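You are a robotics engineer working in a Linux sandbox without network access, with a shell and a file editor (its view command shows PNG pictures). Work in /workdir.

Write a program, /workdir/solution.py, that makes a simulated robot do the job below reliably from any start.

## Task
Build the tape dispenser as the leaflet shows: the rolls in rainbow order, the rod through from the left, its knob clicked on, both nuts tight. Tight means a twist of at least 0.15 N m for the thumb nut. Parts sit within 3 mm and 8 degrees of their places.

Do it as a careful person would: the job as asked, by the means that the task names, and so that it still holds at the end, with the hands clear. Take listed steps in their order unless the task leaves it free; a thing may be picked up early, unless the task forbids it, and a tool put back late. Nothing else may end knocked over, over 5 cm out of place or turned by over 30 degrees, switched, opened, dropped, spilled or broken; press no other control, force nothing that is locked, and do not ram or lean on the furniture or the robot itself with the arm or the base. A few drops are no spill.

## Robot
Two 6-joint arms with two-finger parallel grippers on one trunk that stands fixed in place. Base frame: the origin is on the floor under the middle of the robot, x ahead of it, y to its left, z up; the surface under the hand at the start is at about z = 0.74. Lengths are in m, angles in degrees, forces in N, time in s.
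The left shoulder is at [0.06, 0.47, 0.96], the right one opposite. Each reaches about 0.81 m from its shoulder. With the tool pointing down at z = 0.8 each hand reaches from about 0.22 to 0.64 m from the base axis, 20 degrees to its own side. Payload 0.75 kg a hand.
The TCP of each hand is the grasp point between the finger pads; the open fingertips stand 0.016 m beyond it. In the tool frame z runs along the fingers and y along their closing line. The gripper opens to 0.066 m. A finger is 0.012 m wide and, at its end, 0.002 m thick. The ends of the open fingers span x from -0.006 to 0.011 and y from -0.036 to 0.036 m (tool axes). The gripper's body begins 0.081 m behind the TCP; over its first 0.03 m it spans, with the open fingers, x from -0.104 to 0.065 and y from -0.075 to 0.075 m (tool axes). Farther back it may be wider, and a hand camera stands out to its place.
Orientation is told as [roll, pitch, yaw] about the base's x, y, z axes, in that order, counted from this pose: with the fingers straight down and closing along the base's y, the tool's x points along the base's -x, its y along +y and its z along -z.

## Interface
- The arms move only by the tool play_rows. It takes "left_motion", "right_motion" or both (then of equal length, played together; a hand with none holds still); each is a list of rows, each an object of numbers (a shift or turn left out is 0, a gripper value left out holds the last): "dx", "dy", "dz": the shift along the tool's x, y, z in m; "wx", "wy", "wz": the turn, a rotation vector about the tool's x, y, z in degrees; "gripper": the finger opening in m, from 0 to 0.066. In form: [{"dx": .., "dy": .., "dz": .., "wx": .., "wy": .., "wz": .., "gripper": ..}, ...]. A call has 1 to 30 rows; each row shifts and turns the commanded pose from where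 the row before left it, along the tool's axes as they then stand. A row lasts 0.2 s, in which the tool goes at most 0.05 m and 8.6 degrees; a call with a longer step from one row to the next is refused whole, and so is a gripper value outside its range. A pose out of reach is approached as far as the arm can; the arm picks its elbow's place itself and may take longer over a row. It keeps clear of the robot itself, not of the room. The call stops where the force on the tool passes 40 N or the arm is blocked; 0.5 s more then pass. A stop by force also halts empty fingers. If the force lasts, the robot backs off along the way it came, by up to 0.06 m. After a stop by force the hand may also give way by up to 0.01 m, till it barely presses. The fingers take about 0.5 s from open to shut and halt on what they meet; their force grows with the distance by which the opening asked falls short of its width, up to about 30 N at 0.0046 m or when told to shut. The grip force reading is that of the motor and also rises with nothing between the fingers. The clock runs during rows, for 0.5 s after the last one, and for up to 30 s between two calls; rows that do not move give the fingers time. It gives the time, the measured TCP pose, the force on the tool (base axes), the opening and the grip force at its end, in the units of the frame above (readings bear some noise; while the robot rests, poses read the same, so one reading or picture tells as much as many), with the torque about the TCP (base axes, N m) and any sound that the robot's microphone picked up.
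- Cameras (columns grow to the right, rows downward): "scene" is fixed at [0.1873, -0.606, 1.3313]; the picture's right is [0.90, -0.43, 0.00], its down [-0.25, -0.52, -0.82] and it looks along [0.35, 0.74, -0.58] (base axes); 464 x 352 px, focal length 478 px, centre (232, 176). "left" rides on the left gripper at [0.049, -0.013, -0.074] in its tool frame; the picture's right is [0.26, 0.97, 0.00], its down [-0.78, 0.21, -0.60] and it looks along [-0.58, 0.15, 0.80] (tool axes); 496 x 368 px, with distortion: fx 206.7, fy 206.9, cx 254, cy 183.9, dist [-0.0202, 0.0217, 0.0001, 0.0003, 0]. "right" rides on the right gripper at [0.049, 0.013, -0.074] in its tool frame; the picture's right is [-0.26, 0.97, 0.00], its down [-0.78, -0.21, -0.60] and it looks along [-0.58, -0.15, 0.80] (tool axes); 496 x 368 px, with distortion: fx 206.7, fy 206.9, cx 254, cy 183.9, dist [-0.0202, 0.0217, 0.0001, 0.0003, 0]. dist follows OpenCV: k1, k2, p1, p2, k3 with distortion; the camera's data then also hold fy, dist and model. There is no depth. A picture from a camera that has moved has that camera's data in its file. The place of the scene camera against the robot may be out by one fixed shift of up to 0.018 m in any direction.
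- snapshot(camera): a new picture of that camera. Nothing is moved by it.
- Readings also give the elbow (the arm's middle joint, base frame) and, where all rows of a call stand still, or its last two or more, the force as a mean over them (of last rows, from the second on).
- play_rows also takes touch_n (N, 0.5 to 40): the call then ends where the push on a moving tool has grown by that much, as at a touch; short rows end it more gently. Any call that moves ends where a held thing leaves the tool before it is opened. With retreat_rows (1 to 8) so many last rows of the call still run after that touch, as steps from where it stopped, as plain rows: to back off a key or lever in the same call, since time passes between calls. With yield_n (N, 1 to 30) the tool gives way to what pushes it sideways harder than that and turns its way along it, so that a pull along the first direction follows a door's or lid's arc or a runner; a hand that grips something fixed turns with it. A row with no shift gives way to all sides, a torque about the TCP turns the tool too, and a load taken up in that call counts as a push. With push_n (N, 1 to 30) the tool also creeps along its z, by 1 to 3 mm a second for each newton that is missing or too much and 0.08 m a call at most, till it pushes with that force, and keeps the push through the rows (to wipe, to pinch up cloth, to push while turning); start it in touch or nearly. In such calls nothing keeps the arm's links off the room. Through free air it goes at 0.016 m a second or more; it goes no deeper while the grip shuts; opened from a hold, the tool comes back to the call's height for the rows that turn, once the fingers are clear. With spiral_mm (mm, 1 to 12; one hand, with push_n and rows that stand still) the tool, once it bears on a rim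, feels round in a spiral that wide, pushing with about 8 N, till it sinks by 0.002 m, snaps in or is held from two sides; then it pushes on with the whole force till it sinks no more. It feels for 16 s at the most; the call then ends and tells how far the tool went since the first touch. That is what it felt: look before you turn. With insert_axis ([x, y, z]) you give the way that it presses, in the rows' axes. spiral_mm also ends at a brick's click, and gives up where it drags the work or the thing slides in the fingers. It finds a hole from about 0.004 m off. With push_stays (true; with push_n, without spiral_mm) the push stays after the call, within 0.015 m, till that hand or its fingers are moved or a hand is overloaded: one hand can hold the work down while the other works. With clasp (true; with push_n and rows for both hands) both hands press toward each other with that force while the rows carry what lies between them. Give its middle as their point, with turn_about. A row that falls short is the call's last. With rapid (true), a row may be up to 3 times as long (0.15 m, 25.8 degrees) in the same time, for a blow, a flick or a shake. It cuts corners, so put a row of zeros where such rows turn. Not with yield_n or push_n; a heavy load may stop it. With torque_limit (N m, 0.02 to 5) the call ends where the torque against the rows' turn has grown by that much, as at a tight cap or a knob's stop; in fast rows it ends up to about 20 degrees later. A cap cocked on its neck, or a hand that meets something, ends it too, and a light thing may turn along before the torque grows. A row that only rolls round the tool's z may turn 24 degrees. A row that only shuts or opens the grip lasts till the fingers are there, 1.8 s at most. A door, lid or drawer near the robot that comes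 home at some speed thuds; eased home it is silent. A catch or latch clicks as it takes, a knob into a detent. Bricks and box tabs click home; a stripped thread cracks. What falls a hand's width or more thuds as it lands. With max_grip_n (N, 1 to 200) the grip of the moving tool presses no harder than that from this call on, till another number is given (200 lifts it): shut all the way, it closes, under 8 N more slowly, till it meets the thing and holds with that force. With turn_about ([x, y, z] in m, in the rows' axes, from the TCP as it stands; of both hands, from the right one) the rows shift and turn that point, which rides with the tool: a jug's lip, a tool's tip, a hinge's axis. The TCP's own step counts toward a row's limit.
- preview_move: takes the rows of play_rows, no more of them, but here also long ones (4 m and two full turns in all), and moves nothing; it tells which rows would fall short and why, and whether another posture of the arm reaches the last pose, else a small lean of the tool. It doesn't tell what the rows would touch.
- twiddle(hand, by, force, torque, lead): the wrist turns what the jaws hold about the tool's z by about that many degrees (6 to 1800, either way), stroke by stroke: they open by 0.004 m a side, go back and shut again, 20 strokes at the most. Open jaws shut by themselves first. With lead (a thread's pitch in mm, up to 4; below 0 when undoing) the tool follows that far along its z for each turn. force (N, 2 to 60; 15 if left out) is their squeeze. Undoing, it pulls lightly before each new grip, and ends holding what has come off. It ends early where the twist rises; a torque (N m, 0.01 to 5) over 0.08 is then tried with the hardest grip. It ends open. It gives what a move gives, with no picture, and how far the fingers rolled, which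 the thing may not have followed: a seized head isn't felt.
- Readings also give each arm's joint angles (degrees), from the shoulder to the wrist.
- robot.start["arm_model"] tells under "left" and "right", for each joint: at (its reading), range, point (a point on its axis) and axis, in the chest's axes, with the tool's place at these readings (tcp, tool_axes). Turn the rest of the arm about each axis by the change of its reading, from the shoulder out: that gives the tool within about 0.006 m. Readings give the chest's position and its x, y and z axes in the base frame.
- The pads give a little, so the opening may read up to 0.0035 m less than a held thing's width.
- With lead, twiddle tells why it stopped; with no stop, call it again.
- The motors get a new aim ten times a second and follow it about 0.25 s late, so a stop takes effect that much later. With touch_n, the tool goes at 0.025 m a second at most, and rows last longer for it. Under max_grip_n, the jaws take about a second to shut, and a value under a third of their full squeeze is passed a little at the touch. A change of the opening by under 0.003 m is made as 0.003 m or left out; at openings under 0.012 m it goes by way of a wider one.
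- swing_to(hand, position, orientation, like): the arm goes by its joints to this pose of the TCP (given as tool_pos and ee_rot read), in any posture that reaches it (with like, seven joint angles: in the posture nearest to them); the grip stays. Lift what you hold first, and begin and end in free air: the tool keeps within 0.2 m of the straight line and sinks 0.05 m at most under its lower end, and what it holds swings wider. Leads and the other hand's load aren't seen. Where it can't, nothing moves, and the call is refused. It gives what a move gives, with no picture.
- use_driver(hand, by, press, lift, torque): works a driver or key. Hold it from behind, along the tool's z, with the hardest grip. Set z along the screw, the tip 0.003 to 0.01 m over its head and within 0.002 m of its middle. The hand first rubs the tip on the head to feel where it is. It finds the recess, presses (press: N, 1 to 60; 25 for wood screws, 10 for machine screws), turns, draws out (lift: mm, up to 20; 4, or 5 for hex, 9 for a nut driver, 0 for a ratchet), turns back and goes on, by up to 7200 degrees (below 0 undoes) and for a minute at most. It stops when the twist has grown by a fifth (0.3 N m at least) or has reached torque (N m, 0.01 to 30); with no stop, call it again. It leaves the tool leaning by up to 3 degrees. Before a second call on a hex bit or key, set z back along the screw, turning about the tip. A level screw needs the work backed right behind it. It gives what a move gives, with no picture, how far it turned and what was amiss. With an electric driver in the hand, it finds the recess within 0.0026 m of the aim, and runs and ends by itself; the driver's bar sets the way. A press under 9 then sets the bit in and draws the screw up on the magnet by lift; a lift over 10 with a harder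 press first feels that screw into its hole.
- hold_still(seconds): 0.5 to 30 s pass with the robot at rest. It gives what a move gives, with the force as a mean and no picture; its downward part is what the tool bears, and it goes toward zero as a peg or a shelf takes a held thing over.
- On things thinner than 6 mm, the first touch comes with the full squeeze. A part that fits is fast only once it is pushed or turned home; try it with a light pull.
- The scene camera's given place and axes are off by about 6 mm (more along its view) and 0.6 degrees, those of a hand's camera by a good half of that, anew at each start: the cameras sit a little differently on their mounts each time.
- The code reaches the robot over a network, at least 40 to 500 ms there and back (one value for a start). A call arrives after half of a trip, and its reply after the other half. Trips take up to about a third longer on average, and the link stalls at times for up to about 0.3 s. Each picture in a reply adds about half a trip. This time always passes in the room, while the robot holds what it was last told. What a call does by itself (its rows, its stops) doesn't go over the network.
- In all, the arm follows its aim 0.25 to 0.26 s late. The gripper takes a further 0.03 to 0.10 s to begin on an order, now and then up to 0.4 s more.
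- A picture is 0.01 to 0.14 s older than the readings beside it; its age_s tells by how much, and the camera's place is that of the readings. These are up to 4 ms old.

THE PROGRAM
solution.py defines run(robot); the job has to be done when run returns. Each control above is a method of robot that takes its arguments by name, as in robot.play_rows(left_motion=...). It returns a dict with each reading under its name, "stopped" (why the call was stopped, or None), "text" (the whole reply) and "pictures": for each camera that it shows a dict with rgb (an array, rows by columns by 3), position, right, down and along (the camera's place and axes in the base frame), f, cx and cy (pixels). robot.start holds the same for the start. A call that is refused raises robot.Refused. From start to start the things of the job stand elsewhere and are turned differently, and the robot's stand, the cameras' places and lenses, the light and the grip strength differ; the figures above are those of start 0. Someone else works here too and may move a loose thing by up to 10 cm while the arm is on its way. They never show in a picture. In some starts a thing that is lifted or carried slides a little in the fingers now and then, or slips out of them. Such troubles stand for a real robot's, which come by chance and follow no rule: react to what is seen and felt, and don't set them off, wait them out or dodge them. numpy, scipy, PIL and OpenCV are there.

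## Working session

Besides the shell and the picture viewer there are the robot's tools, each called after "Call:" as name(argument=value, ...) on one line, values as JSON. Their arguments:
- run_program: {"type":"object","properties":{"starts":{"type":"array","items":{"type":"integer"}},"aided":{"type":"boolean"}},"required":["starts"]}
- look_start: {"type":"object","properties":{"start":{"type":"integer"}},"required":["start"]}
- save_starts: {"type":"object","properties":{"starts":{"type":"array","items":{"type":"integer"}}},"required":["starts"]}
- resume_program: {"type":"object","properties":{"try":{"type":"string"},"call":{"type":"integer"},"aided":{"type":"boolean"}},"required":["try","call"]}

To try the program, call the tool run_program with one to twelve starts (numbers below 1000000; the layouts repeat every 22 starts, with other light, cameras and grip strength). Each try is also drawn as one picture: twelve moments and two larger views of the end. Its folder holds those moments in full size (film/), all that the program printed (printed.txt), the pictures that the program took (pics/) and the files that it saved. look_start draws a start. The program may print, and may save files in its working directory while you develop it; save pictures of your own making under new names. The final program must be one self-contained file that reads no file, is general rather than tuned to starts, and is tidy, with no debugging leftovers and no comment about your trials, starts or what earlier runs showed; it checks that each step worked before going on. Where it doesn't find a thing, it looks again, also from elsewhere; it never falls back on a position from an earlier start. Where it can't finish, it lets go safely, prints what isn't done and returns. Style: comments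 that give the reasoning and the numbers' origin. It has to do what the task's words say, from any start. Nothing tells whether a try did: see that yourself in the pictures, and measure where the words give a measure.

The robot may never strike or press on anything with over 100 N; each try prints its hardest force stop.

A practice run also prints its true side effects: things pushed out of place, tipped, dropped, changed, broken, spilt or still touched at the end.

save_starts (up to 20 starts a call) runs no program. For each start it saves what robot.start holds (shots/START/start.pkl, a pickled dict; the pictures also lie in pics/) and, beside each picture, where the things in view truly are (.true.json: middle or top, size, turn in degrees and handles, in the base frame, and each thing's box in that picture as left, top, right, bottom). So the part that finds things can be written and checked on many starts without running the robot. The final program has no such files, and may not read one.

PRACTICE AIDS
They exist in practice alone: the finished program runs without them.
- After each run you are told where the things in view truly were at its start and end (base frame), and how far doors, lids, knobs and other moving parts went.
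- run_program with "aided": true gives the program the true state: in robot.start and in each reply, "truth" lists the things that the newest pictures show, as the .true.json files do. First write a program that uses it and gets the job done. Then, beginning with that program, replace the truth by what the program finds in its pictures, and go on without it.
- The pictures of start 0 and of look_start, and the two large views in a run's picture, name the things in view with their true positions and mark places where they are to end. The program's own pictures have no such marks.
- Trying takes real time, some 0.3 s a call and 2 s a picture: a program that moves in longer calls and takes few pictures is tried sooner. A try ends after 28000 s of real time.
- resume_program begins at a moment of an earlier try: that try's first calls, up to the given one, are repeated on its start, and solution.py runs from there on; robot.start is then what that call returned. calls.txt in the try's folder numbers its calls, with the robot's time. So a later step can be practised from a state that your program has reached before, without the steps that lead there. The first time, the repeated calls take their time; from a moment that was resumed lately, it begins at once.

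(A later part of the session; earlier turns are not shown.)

```bash
cd /workdir && cat src/00_head.py src/10_shapes.py src/15_kinds.py
```

```text
"""Build the paper tape dispenser of the leaflet.

Lengths are in m and angles in degrees, except inside 6-vectors ("twists": a shift, then a
rotation vector in radians). Shapes are drawn in mm. Poses are 4x4 matrices, often stacked.
"""
import itertools
from contextlib import suppress
from functools import cached_property

import cv2
import numpy as np
from scipy.linalg import block_diag
from scipy.ndimage import gaussian_filter1d
from scipy.optimize import linear_sum_assignment
from scipy.sparse import csgraph, csr_matrix
from scipy.spatial import ConvexHull, KDTree
from scipy.spatial.transform import Rotation

cv2.setNumThreads(1)

MM = 0.001
DEG = np.pi / 180
TABLE = 0.74
X, Y, Z = np.eye(3)
EYE = np.eye(4)
TOOL_DOWN = np.diag([-1.0, 1.0, -1.0, 1.0])


class Trouble(Exception):
    """A step did not work out; the message says what was seen or felt."""


# ---------------------------------------------------------------------------- poses

def screw(twist):
    """The pose, or stack of poses, that a twist stands for."""
    twist = np.asarray(twist, float)
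    pose = np.tile(EYE, twist.shape[:-1] + (1, 1))
    turned = Rotation.from_rotvec(twist[..., 3:].reshape(-1, 3)).as_matrix()
    pose[..., :3, :3] = turned.reshape(twist.shape[:-1] + (3, 3))
    pose[..., :3, 3] = twist[..., :3]
    return pose


def twist_of(pose):
    return np.r_[pose[:3, 3], Rotation.from_matrix(pose[:3, :3]).as_rotvec()]


def turn(axis, degrees):
    x, y, z = axis
    cross = np.array([(0, -z, y, 0), (z, 0, -x, 0), (-y, x, 0, 0), (0, 0, 0, 0)])
    angle = np.radians(np.asarray(degrees, float))[..., None, None]
    return EYE + np.sin(angle) * cross + (1 - np.cos(angle)) * (cross @ cross)


def shift(offset):
    offset = np.asarray(offset, float)
    pose = np.tile(EYE, offset.shape[:-1] + (1, 1))
    pose[..., :3, 3] = offset
    return pose


def mm(x=0.0, y=0.0, z=0.0):
    return shift(np.stack(np.broadcast_arrays(x, y, z), -1) * MM)


def inv(pose):
    return np.linalg.inv(pose)


def carry(pose, points):
    """Points as a pose, or each of a stack of poses, moves them."""
    return points @ np.swapaxes(pose[..., :3, :3], -1, -2) + pose[..., None, :3, 3]


def norm(vectors):
    return np.linalg.norm(vectors, axis=-1)


def unit(vectors):
    return vectors / np.maximum(norm(vectors), 1e-12)[..., None]


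def dot(a, b):
    return np.einsum("...i,...i->...", a, b)


def angle_between(a, b):
    """The angle of the turn that leads from pose a to pose b."""
    trace = np.einsum("...ij,...ij->...", a[..., :3, :3], b[..., :3, :3])
    return np.degrees(np.arccos(np.clip((trace - 1) / 2, -1, 1)))


def adjoint(pose):
    """Maps a small twist in a pose's own axes to the same motion in the outer frame."""
    out = block_diag(pose[:3, :3], pose[:3, :3])
    out[:3, 3:] = np.cross(pose[:3, 3], pose[:3, :3].T).T
    return out


def spread(millimetres, degrees):
    """Standard deviations of a twist; each argument is one number or three."""
    return np.r_[np.ones(3) * millimetres * MM, np.ones(3) * degrees * DEG]


def combine(*stacks):
    """All products that take one pose from each stack."""
    out = EYE[None]
    for stack in stacks:
        out = (out[:, None] @ np.reshape(stack, (1, -1, 4, 4))).reshape(-1, 4, 4)
    return out


def blend(a, b, shares):
    """Poses on the straight way from pose a to pose b."""
    return a @ screw(np.multiply.outer(shares, twist_of(inv(a) @ b)))
# ---------------------------------------------------------------------------- shapes

class Hull:
    """A convex solid, as planes (for distances and sight lines) and as points on its edges."""

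    def __init__(self, corners, spacing=5.0):
        corners = np.asarray(corners, float) * MM
        hull = ConvexHull(corners)
        self.planes = np.unique(hull.equations.round(6), axis=0).astype(np.float32)
        self.corners = corners[hull.vertices]
        self.centre = (corners.min(0) + corners.max(0)) / 2
        self.radius = norm(corners - self.centre).max()
        points = [self.corners]
        for face, neighbours in enumerate(hull.neighbors):
            for k, other in enumerate(neighbours):
                if other > face and hull.equations[face, :3] @ hull.equations[other, :3] < 0.999:
                    a, b = corners[np.delete(hull.simplices[face], k)]
                    points.append(np.linspace(a, b, int(norm(b - a) / (spacing * MM)) + 2)[1:-1])
        self.points = np.vstack(points).astype(np.float32)

    def distance(self, points):
        """A lower bound of the distance, exact over the faces; below 0 inside."""
        flat = points.reshape(-1, 3).astype(np.float32)
        return (self.planes[:, :3] @ flat.T + self.planes[:, 3:]).max(0).reshape(points.shape[:-1])

    def gap(self, other, between):
        """Distance to another solid in each of a stack of poses, counted from this one; below 0 if they overlap."""
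        return np.minimum(self.distance(carry(between, other.points)).min(1),
                          other.distance(carry(inv(between), self.points)).min(1))

    def parted(self, other, between):
        """A quick lower bound of the gap: how far the other's corners all lie beyond one face."""
        return (carry(between, other.corners) @ self.planes[:, :3].T + self.planes[:, 3]).min(1).max(1)

    def blocks(self, eye, points, grow):
        """Which sight lines from the eye to the points pass through the solid, grown by so much."""
        outside = (self.planes[:, :3] @ eye + self.planes[:, 3] - grow)[:, None]
        rate = self.planes[:, :3] @ (points - eye).T
        crossing = -outside / np.where(rate == 0, 1e-12, rate)
        enter = np.where(rate < 0, crossing, 0).max(0)
        leave = np.where(rate >= 0, crossing, 1).min(0)
        return enter < leave


def block(xs, ys, zs):
    return list(itertools.product(xs, ys, zs))


def rectangle(x, y, width, depth):
    return np.array([(-1, -1), (1, -1), (1, 1), (-1, 1)]) * (width / 2, depth / 2) + (x, y)


def arc(x, y, radius, angles):
    return np.c_[x + radius * np.cos(np.radians(angles)), y + radius * np.sin(np.radians(angles))]


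def circle(radius, x=0.0, y=0.0, sides=20):
    """A polygon whose sides touch the circle, as edges are sampled in the middle of a side."""
    return arc(x, y, radius / np.cos(np.pi / sides), (np.arange(sides) + 0.5) * 360 / sides)


class Shape:
    """Convex solids, and samples of the edges that a camera sees on them.

    An edge sample is a row of: place (3), tangent (3), the normals of the two faces that meet
    there (3 + 3), the radius if it is the outline of a round side (else 0), and 1 if it is the rim
    of a recess, which is darker than the face around it.
    """

    def __init__(self, step=5.0):
        self.hulls = []
        self.edges = np.zeros((0, 14))
        self.step = step

    def line(self, a, b, first, second, frame, radius=0.0, dark=0):
        a, b = np.asarray(a, float), np.asarray(b, float)
        count = max(1, round(norm(b - a) / self.step))
        places = carry(frame, (a + np.outer((np.arange(count) + 0.5) / count, b - a)) * MM)
        rest = np.r_[(np.array([unit(b - a), first, second]) @ frame[:3, :3].T).ravel(), radius * MM, dark]
        self.edges = np.vstack([self.edges, np.c_[places, np.tile(rest, (count, 1))]])

    def solid(self, corners, frame=EYE, spacing=5.0):
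        self.hulls.append(Hull(carry(frame, np.array(corners, float) * MM) / MM, spacing))
        return self

    def rim(self, outline, z, up, frame=EYE, inner=False, dark=0):
        """The edge around a face at height z that looks up (+1) or down (-1), or around a hole in it."""
        for a, b in zip(outline, np.roll(outline, -1, 0)):
            side = up * Z if inner else unit(np.cross(np.r_[b - a, 0], Z))
            self.line(np.r_[a, z], np.r_[b, z], up * Z, side, frame, dark=dark)
        return self

    def prism(self, outline, low, high, frame=EYE):
        self.rim(outline, low, -1, frame).rim(outline, high, 1, frame)
        sides = unit(np.cross(np.c_[np.roll(outline, -1, 0) - outline, np.zeros(len(outline))], Z))
        for corner, before, after in zip(outline, np.roll(sides, 1, 0), sides):
            if before @ after < 0.5:
                self.line(np.r_[corner, low], np.r_[corner, high], before, after, frame)
        return self.solid([(*corner, z) for corner in outline for z in (low, high)], frame)

    def cylinder(self, radius, low, high, frame=EYE, bore=0.0):
        for z, up in ((low, -1), (high, 1)):
            self.rim(circle(radius, sides=int(np.clip(radius * 1.5, 8, 24))), z, up, frame)
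            if bore:
                self.rim(circle(bore, sides=int(np.clip(bore * 1.5, 8, 24))), z, up, frame, inner=True)
            self.line(low * Z, high * Z, 0 * Z, 0 * Z, frame, radius=up * radius)
        return self.solid([(*corner, z) for corner in circle(radius * 0.99, sides=12) for z in (low, high)], frame)

    def inset(self, millimetres):
        """Points of the solids' edges, drawn inward by so much along each axis."""
        return np.vstack([hull.points + np.sign(millimetres) * np.clip(hull.centre - hull.points, *np.multiply((-MM, MM), abs(millimetres)))
                          for hull in self.hulls])

    def facing(self, eye, rows=slice(None)):
        """Places and tangents of the edge samples, and which of them face an eye (or each of a stack)."""
        edges = self.edges[rows]
        tangent, radius = edges[:, 3:6], edges[:, 12:13]
        sight = eye[..., None, :] - edges[:, :3]
        seen = np.maximum(dot(sight, edges[:, 6:9]), dot(sight, edges[:, 9:12])) > 0.1 * norm(sight)
        places = edges[:, :3] + 0 * sight
        rounded = radius[:, 0] != 0
        if rounded.any():
            across = np.cross(tangent[rounded], sight[..., rounded, :])
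            lean = np.clip(radius[rounded] / norm(across)[..., None], -1, 1)
            across = unit(across)
            places[..., rounded, :] += radius[rounded] * (
                np.sqrt(1 - lean ** 2) * across + lean * np.cross(across, tangent[rounded]))
        return places, tangent, seen | rounded


# The kit, measured in pictures. The base's x runs from the leaflet's left to its right and its
# studs are at the front (-y). Plates, rolls, rod and knob all have the rod's axis as their own x.
ALONG_X = turn(unit(X + Y + Z), 120)  # a prism's x, y, z become y, z, x
BASE_TOP, AXIS_Y, AXIS_Z, ROLL_Z = 16.0, 24.0, 33.0, 31.0
SLOTS = [-80.5, -52.0, -26.0, 0.0, 26.0, 52.0, 80.5]
POCKETS = [-65.0, -39.0, -13.0, 13.0, 39.0, 65.0]
STUDS, STUD_Y, COLLAR_TOP, STUD_TOP = [-70.0, 70.0], -42.0, 28.0, 54.0
PLATE_FOOT = -28.0  # from the hole down to a plate's lower edge
RACK_SLOTS = [-93.0, -62.0, -31.0, 0.0, 31.0, 62.0, 93.0]
RACK_POCKETS = [-102.0, -68.0, -34.0, 0.0, 34.0, 68.0, 102.0]
RAINBOW = ["red", "orange", "yellow", "green", "blue", "violet"]


def slotted(shape, places, y):
    for k, x in enumerate(places):
        shape.rim(rectangle(x, y, 9.7 if k in (0, 6) else 4.7, 50.8), BASE_TOP, 1, inner=True, dark=1)
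    return shape


def base_shape():
    shape = slotted(Shape(6).prism(rectangle(0, 0, 190, 120), 0, BASE_TOP), SLOTS, AXIS_Y)
    for x in POCKETS:
        shape.rim(rectangle(x, AXIS_Y, 16.9, 28.1), BASE_TOP, 1, inner=True, dark=1)
    for x in STUDS:
        shape.cylinder(7, BASE_TOP, COLLAR_TOP, mm(x, STUD_Y)).cylinder(2.8, COLLAR_TOP, STUD_TOP, mm(x, STUD_Y))
    return shape


def plate_shape(thickness, height, rounding):
    top = PLATE_FOOT + height - rounding
    outline = np.vstack([[(-25, PLATE_FOOT), (25, PLATE_FOOT)],
                         arc(25 - rounding, top, rounding, np.linspace(0, 90, 6)),
                         arc(rounding - 25, top, rounding, np.linspace(90, 180, 6))])
    shape = Shape(4).prism(outline, -thickness / 2, thickness / 2, ALONG_X)
    for side in (-1, 1):
        shape.rim(circle(6.9, sides=12), side * thickness / 2, side, ALONG_X, inner=True)
    return shape


def roll_rack_shape():
    shape = Shape(6).prism(rectangle(0, 0, 240, 50), 0, 14)
    for x in RACK_POCKETS[1:-1]:  # one end has the knob's pocket, so both are left out
        shape.rim(rectangle(x, 0, 18, 28), 14, 1, inner=True, dark=1)
    return shape


def rest_shape():
    shape = Shape(6).prism(rectangle(0, 0, 200, 75), 0, 4)
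    for x in (-45, 55):
        shape.prism(rectangle(x, 0, 10, 75), 4, 16).solid(block((x - 5, x + 5), (14, 34.5), (16, 21)))
    return shape


def bar_shape():
    shape = Shape(5).prism(rectangle(0, 0, 170, 18), -6, 6)
    for x, side in itertools.product(STUDS, (-1, 1)):
        shape.rim(circle(3.5, x, sides=8), 6 * side, side, inner=True)
    return shape


SHAPES = {
    "base": base_shape(),
    "plate rack": slotted(Shape(6).prism(rectangle(0, 0, 220, 66), 0, BASE_TOP), RACK_SLOTS, 0),
    "roll rack": roll_rack_shape(),
    "rest": rest_shape(),
    "roll": Shape(4).cylinder(20.8, -7.5, 7.5, ALONG_X, bore=15.6),
    "divider": plate_shape(4, 54, 15),
    "end plate": plate_shape(9, 62, 15),
    "rod": Shape(5).cylinder(10.6, -100.6, -81.2, ALONG_X).cylinder(6, -81.2, 98, ALONG_X),
    "knob": Shape(3).cylinder(10.8, -9.7, 9.7, ALONG_X).rim(circle(6.3, sides=12), -9.7, -1, ALONG_X, inner=True),
    "bar": bar_shape(),
    "nut": Shape(3).cylinder(12.1, -2.3, 7.5, bore=2.6).cylinder(7.5, -7.5, -2.3),
}

# The hand in its tool frame, from the robot's description and its own pictures. A finger is drawn
# from its inner tip outward; its inner face leans away by 5 degrees, so flat things are held at the tip.
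FINGERTIP = 16.3
WIDE = 0.066
PAD_X = 2.5  # the middle of the fingertip is this far beside the TCP


def finger_shape(side):
    return (Shape()
            .solid(np.array(block((-2.5, 7.5), (0, 2), [FINGERTIP]) + block((-17, 19), (5.5, 21), [-38])) * (1, side, 1), spacing=3)
            .solid(np.array(block((-17, 20), (5.5, 27), [-38]) + block((-23, 28), (7, 30), (-47, -81))) * (1, side, 1), spacing=10))


def palm_shape(side):
    return (Shape()
            .solid(block((-32, 32), (-75, 75), (-81, -112)), spacing=15)  # the fingers' rail
            .solid(block((30, 66), (-5 * side, 31 * side), (-66, -108)), spacing=15)  # the camera
            .solid(block((-106, -30), (-25, 25), (-81, -155)), spacing=15)  # the bracket opposite
            .solid(block((-34, 34), (-34, 34), (-112, -230)), spacing=25))


FINGERS = {side: finger_shape(side) for side in (-1, 1)}
FOREARM = Shape().solid(block((-35, 35), (-45, 45), (-310, 20)), spacing=30)

# The beam that carries the arms stands over the table's near edge. This is its upper front edge,
# with 8 mm added, as the robot holds its arms that far off it.
BEAM_X, BEAM_Z = 185.0, 842.0
BEAM = Shape().solid(block((-100, BEAM_X), (-380, 380), (700, BEAM_Z)), spacing=10)
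# ---------------------------------------------------------------------------- how things lie and are held

CARRIERS = ["base", "plate rack", "roll rack", "rest"]
LONG = CARRIERS + ["rod", "bar"]
PLATES = ["divider", "end plate"]
KIT = CARRIERS + 2 * ["end plate"] + 5 * ["divider"] + 6 * ["roll"] + ["knob", "rod", "bar", "nut", "nut"]

FLIPS = turn(Z, (0, 180))
SPINS = np.arange(0, 360, 10)
PINCH = FLIPS @ TOOL_DOWN @ mm(-PAD_X, 0, -FINGERTIP)  # from above, fingertips at the origin, closing along y
ON_END = turn(Y, (90, -90))

# Turns that leave a thing as it was.
SYMMETRY = {"base": EYE, "plate rack": FLIPS, "roll rack": FLIPS, "rest": EYE,
            "roll": combine(FLIPS, turn(X, SPINS)), "divider": FLIPS, "end plate": FLIPS,
            "rod": turn(X, SPINS), "knob": turn(X, SPINS), "bar": combine(FLIPS, turn(X, (0, 180))), "nut": turn(Z, SPINS)}

# The ways in which a thing can rest on a level surface through the origin.
RESTS = {"base": [EYE], "plate rack": [EYE], "roll rack": [EYE], "rest": [EYE],
         "roll": [mm(z=7.5) @ ON_END[0], mm(z=21)],
         "divider": [mm(z=2) @ ON_END[0], mm(z=-PLATE_FOOT), mm(z=25) @ turn(X, 90)],
         "end plate": [mm(z=4.5) @ ON_END[0], mm(z=-PLATE_FOOT), mm(z=25) @ turn(X, 90)],
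         "rod": [mm(z=8.8) @ turn(Y, 1.6)],
         "knob": [*(mm(z=10) @ ON_END), mm(z=11)],
         "bar": [mm(z=6), mm(z=9) @ turn(X, 90)],
         "nut": [mm(z=7.5), mm(z=12.3) @ ON_END[0], mm(z=7.5) @ turn(X, 180)]}

# How far a thing is expected to move between two looks.
ON_TABLE = np.diag(spread((4, 4, 0.02), (0.01, 0.01, 3)))
ANYHOW = np.diag(spread(3, 6))
IN_HAND = np.diag(spread((1.5, 0.7, 1.5), (2, 3, 1)))  # about the fingertips, in the tool's axes
TIPS = mm(PAD_X, 0, FINGERTIP - 3)


def play_of(thing):
    if isinstance(thing.parent, Arm):
        return adjoint(inv(thing.local) @ TIPS) @ IN_HAND * (2 if thing.kind == "roll" else 1)  # a roll gives
    return ON_TABLE if thing.kind in CARRIERS else ANYHOW / 2


# Where each kind of part can sit on the base or a rack.
SEATS = {("divider", "base"): mm(SLOTS[1:-1], AXIS_Y, AXIS_Z), ("divider", "plate rack"): mm(RACK_SLOTS[1:-1], 0, AXIS_Z),
         ("end plate", "base"): mm(SLOTS[::6], AXIS_Y, AXIS_Z), ("end plate", "plate rack"): mm(RACK_SLOTS[::6], 0, AXIS_Z),
         ("roll", "base"): mm(POCKETS, AXIS_Y, ROLL_Z), ("roll", "roll rack"): mm(RACK_POCKETS, 0, 28.8),
         ("rod", "base"): mm([-4], AXIS_Y, AXIS_Z), ("rod", "rest"): mm(0, 24.5, 22) @ FLIPS,
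         ("knob", "base"): mm([95], AXIS_Y, AXIS_Z), ("knob", "roll rack"): FLIPS @ mm(102, 0, 21),
         ("bar", "base"): mm([0], STUD_Y, 34), ("bar", "rest"): mm([0], -22, 22),
         ("nut", "base"): mm(STUDS, STUD_Y, 47.5)}
# How a part may stand in a seat, the likeliest first: a plate leans in its slot or has not gone down, the rod is short of home.
FOOT = mm(z=PLATE_FOOT)
IN_SEAT = dict.fromkeys(PLATES, combine(mm(z=(0, 5, 11)), FOOT @ turn(Y, (0, 3.5, -3.5)) @ inv(FOOT)))
IN_SEAT["rod"] = mm((0, -4, -8))
ROD_TIP = 101.0  # from the rod's middle
RUN_UP = {"rod": -200.0, "knob": 32.0}  # so far (mm) from its seat, either is 20 mm short of meeting anything


class Seat:
    """A place for a thing: on a carrier (the base or a rack), or on the table if that is None."""

    def __init__(self, carrier, local):
        self.carrier, self.local = carrier, local

    @property
    def pose(self):
        return self.carrier.pose @ self.local if self.carrier else self.local

    def has(self, thing, millimetres=2.8, degrees=7.5):
        """Whether a thing sits here; the task allows 3 mm and 8 degrees."""
        return bool(norm(thing.pose[:3, 3] - self.pose[:3, 3]) < millimetres * MM
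                    and skew(thing.kind, thing.pose, self.pose) < degrees)


def skew(kind, a, b):
    """The angle between two poses of a thing, its symmetry aside."""
    if kind in ("roll", "rod", "knob", "nut"):
        cosine = (inv(a) @ b).diagonal()[2 if kind == "nut" else 0]
        return np.degrees(np.arccos(np.clip(abs(cosine) if kind == "roll" else cosine, -1, 1)))
    return angle_between(combine(a, SYMMETRY[kind]), b).min()


def seats_on(carriers, kind):
    return [Seat(carrier, local) for carrier in carriers for local in SEATS.get((kind, carrier.kind), ())]


def free_seats(world, kind):
    return [seat for seat in seats_on(world.things, kind) if not any(seat.has(other, 13, 181) for other in world.all(kind, "knob"))]


class Grasps:
    """Ways to hold one kind of thing: tool poses in its axes, its width there, and the cost of fitting it so held."""

    def __init__(self):
        self.poses, self.widths, self.costs = np.zeros((0, 4, 4)), np.zeros(0), np.zeros(0)

    def add(self, frame, leans, beyond, width, cost=0.0):
        """Close along a frame's y, the hand leaning toward its x, with the fingertips some mm beyond its origin."""
        poses = combine(frame, turn(Y, leans), mm(z=-beyond), PINCH)
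        self.poses = np.r_[self.poses, poses]
        self.widths = np.r_[self.widths, np.full(len(poses), width * MM)]
        self.costs = np.r_[self.costs, np.full(len(poses), cost)]
        return self


FACES = turn(Z, 90)
LEANS = np.arange(-50, 51, 10)
UNABLE = 1000.0  # the cost of what cannot be done


def plate_grasps(thickness, top):
    """A plate is fitted held by its faces or across its width. One that has fallen may offer no more than its hole and one edge."""
    grasps = Grasps().add(mm(z=10 + 0.38 * top) @ FACES, LEANS, 0, thickness).add(EYE, (40, 50), thickness / 5 - 0.8, 50, 4)
    grasps.add(turn(X, (45, 90, 135, 180)) @ mm(z=18) @ FACES, (-50, -25, 0, 25, 50), 0, thickness, 4)
    grasps.add(EYE, (20, 70, 90, 110, 130), thickness / 3, 50, UNABLE)
    for angle, edge in ((0, 25), (90, top), (-90, -PLATE_FOOT)):  # a fingertip in the hole bears 4.7 mm off its middle
        grasps.add(turn(X, angle) @ mm(y=(edge + 4.7) / 2), (-110, -90, -70, 70, 90, 110), thickness / 3, edge - 4.7, UNABLE)
    return grasps


# A leaning fingertip meets a round side 2 mm past its widest, so it must reach at least that far.
# The rod's head and the knob end next to an end plate, so there the hand has to lean outward.
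GRASPS = {
    "base": Grasps().add(mm((-13, 13), AXIS_Y - 3, BASE_TOP) @ FACES, (-20, 0, 20), 4.5, 35),
    "roll": (Grasps().add(mm(z=11) @ FACES, 0, 0, 15).add(EYE, (0, 20, 35, 45, 55, 70, 90), 3.5, 42, 0.3)
             .add(mm(2, 18), (40, 50, 70, 90), 0, 6, UNABLE).add(mm(z=12) @ FACES @ turn(X, 13), (-15, 0, 15), 0, 18, 3)),
    "divider": plate_grasps(4, 26).add(turn(X, 90) @ mm(y=-1), (50, 70, 90, 110, 130), 1.3, 54, UNABLE),
    "end plate": plate_grasps(9, 34),
    "rod": Grasps().add(mm(-93), LEANS[:5], 4, 22).add(mm((-65, -15, 30)), LEANS, 4, 12, UNABLE),
    "knob": Grasps().add(mm(2), (15, 30, 45, 55), 3.5, 22).add(EYE, (-90, -70, -45, -20, 0, 70, 90), 3.5, 22, UNABLE),
    "bar": (Grasps().add(EYE, LEANS[5:], 2.5, 18).add(mm(45), LEANS, 2.5, 18, 1)
            .add(combine(mm((0, 45)), turn(X, (-12, 12))), LEANS, 2.5, 18, 3)
            .add(combine(mm((0, 45)), turn(X, (-33, 33))), LEANS, 3.5, 21.6, 6)),
    "nut": Grasps().add(mm(z=2.5), np.arange(0, 181, 15), 3, 24),
}
```

```bash
cd /workdir && cat src/20_arm.py src/30_vision.py
```

```text
# ---------------------------------------------------------------------------- kinematics

# Link lengths and the upper arm's crank, as robot.start["arm_model"] gives them.
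UPPER_ARM, CRANK, LOWER_ARM, HAND = 0.30585, 11.227, 0.3, 0.1998


class Arm:
    """One arm: its kinematics, its latest readings, and how the real arm differs from them.

    The readings are off by a fixed amount in each joint (offsets) and in the arm's footing (root),
    and the camera sits a little off its mount. All three are estimated from the pictures.
    "Read" poses are in the robot's own terms; all others are where things really are.
    """

    def __init__(self, name, start):
        model = start["arm_model"][name]
        self.name = name
        self.side = -1 if name == "left" else 1
        self.shoulder = np.add(model["point"][1], start["chest position"])
        self.palm = palm_shape(self.side)
        self.offsets, self.root = np.zeros(6), EYE
        self.update(start)
        self.read_mount = inv(self.read_pose) @ camera_pose(start["pictures"][name])
        self.mount = self.read_mount
        self.command, self.in_step = self.read_pose, False  # the commanded pose, and whether it is known exactly
        self.trim = np.zeros(6)

    def update(self, reply):
        self.read_pose = shift(reply[self.name + "_tool_pos"])
        turned = Rotation.from_euler("xyz", reply[self.name + "_ee_rot"], degrees=True)
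        self.read_pose[:3, :3] = turned.as_matrix() @ TOOL_DOWN[:3, :3]
        self.joints = self.inverse(self.read_pose)
        self.width = reply[self.name + "_width"]
        self.force = np.array(reply[self.name + "_force"])

    def links(self, joints):
        """Read poses of the wrist's centre (z along the forearm) and of the tool."""
        q = np.moveaxis(joints, -1, 0)
        wrist = (shift(self.shoulder) @ turn(Z, self.side * q[0]) @ turn(Y, q[1] + CRANK) @ shift(UPPER_ARM * Z)
                 @ turn(Y, q[2] - CRANK) @ shift(LOWER_ARM * Z) @ turn(Z, self.side * q[3]))
        return wrist, wrist @ turn(Y, q[4]) @ turn(Z, self.side * q[5]) @ shift(HAND * Z)

    def forward(self, joints):
        return self.links(joints)[1]

    def reach(self, wrists):
        """The first three joints for read places of the wrist, elbow up. Out of reach, the arm is straight."""
        wrists = wrists - self.shoulder
        cosine = (dot(wrists, wrists) - UPPER_ARM ** 2 - LOWER_ARM ** 2) / (2 * UPPER_ARM * LOWER_ARM)
        bend = np.arccos(np.clip(cosine, -1, 1))
        lean = (np.arctan2(norm(wrists[..., :2]), wrists[..., 2])
                - np.arctan2(LOWER_ARM * np.sin(bend), UPPER_ARM + LOWER_ARM * np.cos(bend)))
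        swing = np.arctan2(wrists[..., 1], wrists[..., 0])
        return self.side * np.degrees(swing), np.degrees(lean) - CRANK, np.degrees(bend) + CRANK

    def inverse(self, read_pose):
        """Joints for a read pose of the tool, with the wrist bent forward."""
        waist, shoulder, elbow = self.reach(read_pose[..., :3, 3] - HAND * read_pose[..., :3, 2])
        rest = turn(Y, -shoulder - elbow) @ turn(Z, -self.side * waist) @ read_pose
        return np.stack([waist, shoulder, elbow,
                         self.side * np.degrees(np.arctan2(rest[..., 1, 2], rest[..., 0, 2])),
                         np.degrees(np.arccos(np.clip(rest[..., 2, 2], -1, 1))),
                         self.side * np.degrees(np.arctan2(rest[..., 2, 1], -rest[..., 2, 0]))], -1)

    def levers(self, joints, point=EYE):
        """How a point on the tool moves (m a radian) with each joint."""
        places = (self.forward(joints + 0.01 * np.eye(7, 6)) @ point)[:, :3, 3]
        return (places[:6] - places[6]) / (0.01 * DEG)

    def lag(self, joints):
        """How far the commands must lead the joints to bear the arm's weight, and beyond that to overcome friction.

        Both grow with the lever that the hand has on a joint. The numbers are fitted to commands and readings.
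        """
        lever = -self.levers(joints)[:, 2]
        sag = self.trim + np.array([0, 0.3, -0.03, 0.03, -0.1, -0.05]) - lever * (0, 3.45, 0.95, 1.8, 1.6, 0)
        return sag, np.array([0.14, 0.25, 0.4, 0.13, 0.22, 0.15]) + np.abs(lever) * (0, 1.95, 0, 0.9, 1, 0)

    def pose_at(self, joints):
        return self.root @ self.forward(joints + self.offsets)

    def joints_for(self, pose):
        return self.inverse(inv(self.root) @ pose) - self.offsets

    @property
    def pose(self):
        return self.pose_at(self.joints)

    def solids(self, joints, width):
        """(shape, pose) of the fingers, the hand's body and the forearm."""
        wrist, tool = (self.root @ link for link in self.links(joints + self.offsets))
        fingers = [(FINGERS[side], tool @ mm(y=side * width / 2 / MM)) for side in (-1, 1)]
        return fingers + [(self.palm, tool), (FOREARM, wrist)]


def camera_pose(picture):
    pose = shift(picture["position"])
    axes = np.array([picture["right"], picture["down"], picture["along"]]).T
    pose[:3, :3] = Rotation.from_matrix(axes).as_matrix()
    return pose
# ---------------------------------------------------------------------------- pictures

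EDGE_BINS = 8  # directions told apart when edges are looked up


class Picture:
    """A picture from a hand's camera, with the arms' readings at its time."""

    def __init__(self, data, arm, arms):
        self.rgb, self.arm = data["rgb"], arm
        self.focal = np.array([data["f"], data["fy"]])
        self.centre = np.array([data["cx"], data["cy"]]) - 0.5
        self.lens = np.array(data["dist"], float)
        self.size = np.array(self.rgb.shape[1::-1])
        self.joints = {each: each.joints for each in arms}
        self.widths = {each: each.width for each in arms}
        self.joints[arm] = arm.inverse(camera_pose(data) @ inv(arm.read_mount))
        self.aim(EYE)

    def aim(self, jitter):
        """Place the camera by the latest estimate of the arm's errors, and a small error of this picture alone."""
        self.jitter = jitter
        self.pose = self.arm.pose_at(self.joints[self.arm]) @ self.arm.mount @ jitter

    def pixels(self, local):
        """Pixels of points given in the camera's own axes; what lies behind it lands far outside."""
        flat = local[..., :2] / np.maximum(local[..., 2:], 1e-6)
        x, y = flat[..., 0], flat[..., 1]
        r2 = np.minimum(x * x + y * y, 4.0)
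        k1, k2, p1, p2, k3 = self.lens
        gain = 1 + r2 * (k1 + r2 * (k2 + r2 * k3)) + 2 * np.clip(p1 * y + p2 * x, -0.1, 0.1)
        return np.stack([x * gain + p2 * r2, y * gain + p1 * r2], -1) * self.focal + self.centre

    def project(self, points):
        return self.pixels((points - self.pose[:3, 3]) @ self.pose[:3, :3])

    def rays(self, pixels):
        """Unit sight lines in the camera's own axes."""
        scaled = ((np.asarray(pixels, float) - self.centre) / self.focal).reshape(-1, 1, 2)
        flat = cv2.undistortPoints(scaled, np.eye(3), self.lens)[:, 0]
        return unit(np.c_[flat, np.ones(len(flat))])

    def inside(self, pixels, margin=3):
        return ((pixels > margin) & (pixels < self.size - 1 - margin)).all(-1)

    def cover(self, solids, grow):
        """Mask of what the given (shape, pose) pairs cover, grown by some pixels."""
        mask = np.zeros(self.rgb.shape[:2], np.uint8)
        for shape, pose in solids:
            for hull in shape.hulls:
                local = carry(inv(self.pose) @ pose, hull.points)
                local = local[local[:, 2] > 0.004]
                if len(local) > 2:
                    outline = cv2.convexHull(np.clip(self.pixels(local), -4000, 4000).round().astype(np.int32))
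                    cv2.fillConvexPoly(mask, outline, 1)
        return cv2.dilate(mask, np.ones((2 * grow + 1,) * 2, np.uint8)) > 0

    def robot_solids(self):
        """What of the robot can stand in this picture; a hand's camera sees only its fingers."""
        return [(BEAM, EYE)] + [solid for arm, joints in self.joints.items()
                                for solid in arm.solids(joints, self.widths[arm])[:2 if arm is self.arm else 4]]

    @cached_property
    def hidden(self):
        """Mask of the robot and of the picture's border, where nothing is known."""
        mask = self.cover(self.robot_solids(), 4)
        mask[[0, -1]] = mask[:, [0, -1]] = True
        return mask

    @cached_property
    def glare(self):
        return cv2.erode(self.rgb[..., 1], np.ones((3, 3))) > 242

    def index(self, pixels):
        """Rows and columns of the nearest pixels; what lies outside gets the border."""
        nearest = np.clip(pixels + 0.5, 0, self.size - 1).astype(np.int32)
        return nearest[..., 1], nearest[..., 0]

    def tints(self):
        """Colours as complex numbers: the angle is the hue, the size is the saturation."""
        rgb = cv2.GaussianBlur(self.rgb, (0, 0), 0.8).astype(np.float32)
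        return rgb @ np.exp(2j * np.pi / 3 * np.arange(3)).astype(np.complex64) / (rgb.mean(2) + 5)

    @cached_property
    def features(self):
        """Brightness and two colour differences, scaled so that a faint edge is about 1 a pixel.

        Colour counts more than brightness, as shadows and highlights hardly change it.
        """
        rgb = self.rgb.astype(np.float32)
        red, green, blue = cv2.split(rgb / (rgb.mean(2, keepdims=True) + 25))
        bright = rgb.mean(2) / (np.percentile(rgb[::8, ::8], 75) + 20)
        colours = cv2.GaussianBlur(cv2.merge([red - blue, 1.3 * green - 0.65 * (red + blue)]), (0, 0), 0.6)
        return np.dstack([bright, colours]).astype(np.float32) * 28

    @cached_property
    def edge_distance(self):
        """For each edge direction, every pixel's distance (in quarter pixels) to such an edge; 255 if hidden."""
        smooth = cv2.GaussianBlur(self.features, (0, 0), 0.6)
        dx, dy = (cv2.Scharr(smooth, cv2.CV_32F, *order) / 32 for order in ((1, 0), (0, 1)))
        along, across = dot(dx, dx) - dot(dy, dy), 2 * dot(dx, dy)
        strength, angle = np.hypot(along, across) ** 0.5, np.arctan2(across, along) / 2
        edges = cv2.Canny(*((100 * strength * part(angle)).astype(np.int16) for part in (np.cos, np.sin)),
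                          60, 110, L2gradient=True) > 0
        maps = []
        for k in range(EDGE_BINS):
            like = edges & ~self.hidden & (np.cos(2 * (angle - k * np.pi / EDGE_BINS)) > 0.72)
            distance = cv2.distanceTransform((~like).astype(np.uint8), cv2.DIST_L2, 3)
            maps.append(np.where(self.hidden, 255, np.minimum(distance, 63) * 4).astype(np.uint8))
        return np.array(maps)


def sample(image, pixels):
    """Values of an image at a two-dimensional array of pixels."""
    return cv2.remap(image, pixels.astype(np.float32), None, cv2.INTER_LINEAR, borderMode=cv2.BORDER_REPLICATE)


def edges_across(features, pixels, normals, dark, reach):
    """Offsets (in pixels, along each normal) and strengths of the three clearest edges within reach."""
    steps = np.arange(-reach - 1.5, reach + 1.6, 0.5)
    line = pixels[:, None] + steps[:, None] * normals[:, None]
    sideways = (normals[:, ::-1] * (1, -1))[:, None]
    profile = sum(sample(features, line + k * sideways) for k in (-1.2, 0, 1.2)) / 3
    slope = (profile[:, 3:] - profile[:, :-3]) / 1.5
    strength = np.where(dark[:, None] & (slope[..., 0] < 0), 0, norm(slope))
    before, here, after = strength[:, :-2], strength[:, 1:-1], strength[:, 2:]
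    peak = np.where((here > before) & (here >= after) & (here > 0.6), here, 0)
    offset = steps[2:-3] + 0.25 + 0.25 * (before - after) / np.minimum(before - 2 * here + after, -1e-6)
    best = np.argsort(-peak, 1)[:, :3]
    peak, offset = np.take_along_axis(peak, best, 1), np.take_along_axis(offset, best, 1)
    return np.where(peak > 0.2 * peak[:, :1], offset, 99.0), peak


class Thing:
    """A rigid thing. Its pose is kept relative to what carries it: a thing, an arm, or the room."""

    def __init__(self, kind, first_column):
        self.kind = self.name = kind
        self.shape = SHAPES[kind]
        self.local, self.parent = EYE, None
        self.number = None  # a roll's place in the rainbow
        self.fast = False  # whether it is fitted so that it cannot leave its seat
        self.mishaps = 0
        self.columns = slice(first_column, first_column + 6)

    def pose_in(self, picture=None):
        if isinstance(self.parent, Arm):
            return self.parent.pose_at(picture.joints[self.parent] if picture else self.parent.joints) @ self.local
        return self.parent.pose_in(picture) @ self.local if self.parent else self.local

    pose = property(pose_in)


class World:
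    """The arms' errors and the poses of all things, as one Gaussian estimate that pictures refine."""

    def __init__(self, start):
        self.arms = [Arm(name, start) for name in ("left", "right")]
        self.kit = [Thing(kind, 36 + 6 * k) for k, kind in enumerate(KIT)]
        self.things = []  # those whose place is known
        self.random = np.random.default_rng(0)
        self.mat = {}  # its colour in each camera
        self.clutter = None
        # 18 numbers for each arm, as large as the robot's description says: joint offsets, camera mount, footing.
        arm = np.r_[np.array([0.6, 0.6, 0.6, 2, 2, 3]) * DEG, spread(3, 0.35), spread(4, 0.3)]
        self.covariance = np.diag(np.r_[arm, arm, np.ones(6 * len(KIT))] ** 2)

    def save(self):
        return ([(arm.offsets, arm.mount, arm.root) for arm in self.arms], self.covariance.copy(),
                [(thing.local, thing.parent) for thing in self.kit], self.things)

    def restore(self, saved, pictures=()):
        errors, covariance, places, self.things = saved
        self.covariance = covariance.copy()
        for arm, each in zip(self.arms, errors):
            arm.offsets, arm.mount, arm.root = each
        for thing, each in zip(self.kit, places):
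            thing.local, thing.parent = each
        for picture in pictures:
            picture.aim(EYE)

    def set(self, thing, pose, doubt, parent=None):
        """Put a thing into the estimate, with what rides on it, and forget where it was."""
        self.things = [each for each in self.kit if each in self.things or thing in (each, each.parent)]
        thing.local, thing.parent = (inv(parent.pose) @ pose if parent else pose), parent
        self.covariance[thing.columns] = self.covariance[:, thing.columns] = 0
        self.loosen(thing, doubt)

    def loosen(self, thing, doubt):
        """Allow for a thing having moved; the doubt's columns are the twists that are to be expected."""
        self.covariance[thing.columns, thing.columns] += doubt @ doubt.T

    def forget(self, thing):
        """Take a thing out of the estimate; its pose stays as the last known one."""
        self.things = [other for other in self.things if thing not in (other, other.parent)]
        thing.local, thing.parent = thing.pose, None

    def load(self, arm):
        """The thing in a hand, or None."""
        return next((thing for thing in self.things if thing.parent is arm), None)

    def all(self, *kinds):
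        return [thing for thing in self.things if thing.kind in kinds]

    def step(self, change, pictures):
        """Apply a small change of all numbers; each picture's own jitter follows the lasting ones."""
        for arm, part in zip(self.arms, change[:36].reshape(2, 3, 6)):
            arm.offsets = arm.offsets + part[0] / DEG
            arm.mount = arm.mount @ screw(part[1])
            arm.root = arm.root @ shift(arm.shoulder) @ screw(part[2]) @ shift(-arm.shoulder)
        for thing in self.things:
            thing.local = thing.local @ screw(change[thing.columns])
        for picture, part in zip(pictures, change[len(self.covariance):].reshape(-1, 6)):
            picture.aim(picture.jitter @ screw(part))

    def tool_rates(self, arm, joints, size):
        """How a hand moves in the room with each number of the estimate."""
        rates, first = np.zeros((6, size)), 18 * self.arms.index(arm)
        moved = arm.pose_at(joints + 0.01 * np.eye(6)) @ inv(arm.pose_at(joints))
        rates[:, first:first + 6] = np.c_[moved[:, :3, 3], moved[:, (2, 0, 1), (1, 2, 0)]].T / (0.01 * DEG)
        rates[:, first + 12:first + 18] = adjoint(arm.root @ shift(arm.shoulder))
        return rates

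    def camera_rates(self, picture, size):
        rates, first = self.tool_rates(picture.arm, picture.joints[picture.arm], size), 18 * self.arms.index(picture.arm) + 6
        rates[:, first:first + 6] = adjoint(picture.pose)
        return rates

    def thing_rates(self, thing, picture, size):
        if thing is None:
            return np.zeros((6, size))
        if isinstance(thing, Arm):
            return self.tool_rates(thing, picture.joints[thing], size)
        rates = self.thing_rates(thing.parent, picture, size)
        rates[:, thing.columns] = adjoint(thing.pose_in(picture))
        return rates

    def tie(self, pictures):
        """Find the arms' and cameras' errors roughly, from any spots that two pictures share.

        The two sight lines to one spot have to meet. This needs no knowledge of the things, and
        brings all pictures close enough together for edges to be matched.
        """
        sift, spots = cv2.SIFT_create(500, contrastThreshold=0.02), []
        for picture in pictures:
            clear = ~picture.cover(picture.robot_solids(), 8)
            keys, looks = sift.detectAndCompute(cv2.cvtColor(picture.rgb, cv2.COLOR_RGB2GRAY), clear.astype(np.uint8))
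            spots.append((picture.rays([key.pt for key in keys]), np.sqrt(looks)) if len(keys) > 5 else None)
        which, rays = [], []
        for i, j in itertools.combinations([k for k, found in enumerate(spots) if found], 2):
            for best, second in cv2.BFMatcher().knnMatch(spots[i][1], spots[j][1], 2):
                if best.distance < 0.72 * second.distance:
                    which.append((i, j))
                    rays.append((spots[i][0][best.queryIdx], spots[j][0][best.trainIdx]))
        which, rays = np.array(which), np.array(rays)
        size = len(self.covariance)
        prior, total = inv(self.covariance), np.zeros(size)
        for tolerance in np.geomspace(0.06, 0.003, 14):  # radians; 0.005 is a pixel
            poses = np.array([picture.pose for picture in pictures])[which]
            eyes, sights = poses[..., :3, 3], dot(poses[..., :3, :3], rays[:, :, None])
            normal, apart = np.cross(sights[:, 0], sights[:, 1]), eyes[:, 1] - eyes[:, 0]
            depths = dot(np.cross(apart[:, None], sights[:, ::-1]), normal[:, None]) / (dot(normal, normal)[:, None] + 1e-12)
            spot = (eyes + depths[..., None] * sights).mean(1)
            across = unit(normal) / np.maximum(norm(depths), 0.05)[:, None]
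            miss = dot(apart, across)
            weight = ((depths.min(1) > 0.06) & (depths.max(1) < 2) & (spot[:, 2] > TABLE - 0.01 - 2 * tolerance)
                      & (norm(normal) > 0.1)) / (1 + (miss / tolerance) ** 2) ** 2 / max(tolerance, 0.008) ** 2
            rates = np.array([self.camera_rates(picture, size) for picture in pictures])
            lever = np.c_[across, np.cross(spot, across)]
            slope = np.einsum("ni,nij->nj", lever, rates[which[:, 1]] - rates[which[:, 0]])
            change = -np.linalg.solve(prior + (slope.T * weight) @ slope, prior @ total + slope.T @ (weight * miss))
            total += change
            self.step(np.r_[change, np.zeros(6 * len(pictures))], pictures)

    def visible(self, picture, things):
        """For each thing: the rows of its edge samples that the picture should show, with places and tangents."""
        eye, found = picture.pose[:3, 3], []
        for thing in things:
            pose = thing.pose_in(picture)
            places, tangents, seen = thing.shape.facing((inv(pose) @ picture.pose)[:3, 3])
            places, tangents = carry(pose, places), tangents @ pose[:3, :3].T
            pixels = picture.project(places)
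            seen &= picture.inside(pixels) & ~picture.glare[picture.index(pixels)]
            seen &= np.abs(dot(tangents, unit(places - eye))) < 0.95
            found.append((np.flatnonzero(seen), places[seen], tangents[seen]))
        places = np.vstack([each[1] for each in found])
        sights, hidden = unit(places - eye), np.zeros(len(places), bool)
        # Things are shrunk so that they do not hide their own edges; the robot's rough outline is grown.
        solids = [(thing.shape, thing.pose_in(picture), -0.8 * MM) for thing in self.things]
        for shape, pose, grow in solids + [(*solid, 1.0 * MM) for solid in picture.robot_solids()]:
            back = inv(pose)
            for hull in shape.hulls:
                towards = pose[:3, :3] @ hull.centre + pose[:3, 3] - eye
                near = np.flatnonzero(~hidden & (towards @ towards - (sights @ towards) ** 2 < hull.radius ** 2))
                if len(near):
                    hidden[near] = hull.blocks((back @ picture.pose)[:3, 3], carry(back, places[near]), grow)
        parts = np.split(~hidden, np.cumsum([len(each[0]) for each in found])[:-1])
        return [tuple(column[keep] for column in each) for each, keep in zip(found, parts)]

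    def match(self, picture, things, reach):
        """For each thing in view: its edge samples (own axes), their pixels and normals, and edges near them."""
        out = []
        for thing, (rows, places, tangents) in zip(things, self.visible(picture, things)):
            if len(rows) >= 4:
                pixels = picture.project(places)
                along = unit(picture.project(places + 0.1 * MM * tangents) - pixels)
                normals = along[:, ::-1] * (-1, 1)
                offsets, strengths = edges_across(picture.features, pixels, normals, thing.shape.edges[rows, 13] > 0, reach)
                out.append((thing, carry(inv(thing.pose_in(picture)), places), pixels, normals, offsets, strengths))
        return out

    def adjust(self, pictures, things, reach=5.0):
        """Pull the estimate onto the things' edges in the pictures, which lie within reach (pixels).

        Returns for each thing the share of its visible edge samples that found an edge, and their number.
        """
        lasting = len(self.covariance)
        size = lasting + 6 * len(pictures)
        # Readings are steady to 0.1 mm, and the arm gives a little as friction loads it.
        prior = block_diag(inv(self.covariance), np.diag(np.tile(spread(0.15, 0.05), len(pictures)) ** -2.0))
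        total, support = np.zeros(size), {}
        for picture in pictures:
            picture.aim(EYE)
        for window, tolerances in ((reach, np.geomspace(reach * 0.7, 1.2, 4)), (2.5, (1.2, 0.9, 0.8))):
            matches = []
            for k, picture in enumerate(pictures):
                camera = self.camera_rates(picture, size)
                camera[:, lasting + 6 * k:lasting + 6 * k + 6] = adjoint(picture.pose)
                matches += [(picture, self.thing_rates(found[0], picture, size) - camera, *found)
                            for found in self.match(picture, things, window)]
            for tolerance in tolerances:
                information, pull = prior.copy(), prior @ total
                support = {thing: np.zeros(2) for thing in things}
                for picture, rates, thing, local, pixels, normals, offsets, strengths in matches:
                    places = carry(thing.pose_in(picture), local)
                    moved = dot(picture.project(places + 0.01 * MM * np.eye(4, 3)[:, None]) - pixels, normals)
                    gradient = (moved[:3] - moved[3]).T / (0.01 * MM)
                    misses = moved[3][:, None] - offsets
                    weights = strengths / (strengths + 1.5) / (1 + (misses / tolerance) ** 2) ** 2
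                    miss = np.take_along_axis(misses, weights.argmax(1)[:, None], 1)[:, 0]
                    # Neighbouring samples err alike, so each counts as if it were off by 1.3 pixels.
                    weight = weights.max(1) / max(1.3, tolerance) ** 2
                    lever = np.c_[gradient, np.cross(places, gradient)]
                    used = np.flatnonzero(rates.any(0))
                    slope = lever @ rates[:, used]
                    information[np.ix_(used, used)] += (slope.T * weight) @ slope
                    pull[used] += slope.T @ (weight * miss)
                    support[thing] += (np.abs(miss) < np.maximum(1, 0.6 * MM * norm(gradient))).sum(), len(miss)
                change = -np.linalg.solve(information, pull)
                total += change
                self.step(change, pictures)
        covariance = inv(information)[:lasting, :lasting]
        self.covariance = (covariance + covariance.T) / 2
        return {thing: (hits / max(count, 1), int(count)) for thing, (hits, count) in support.items()}
```

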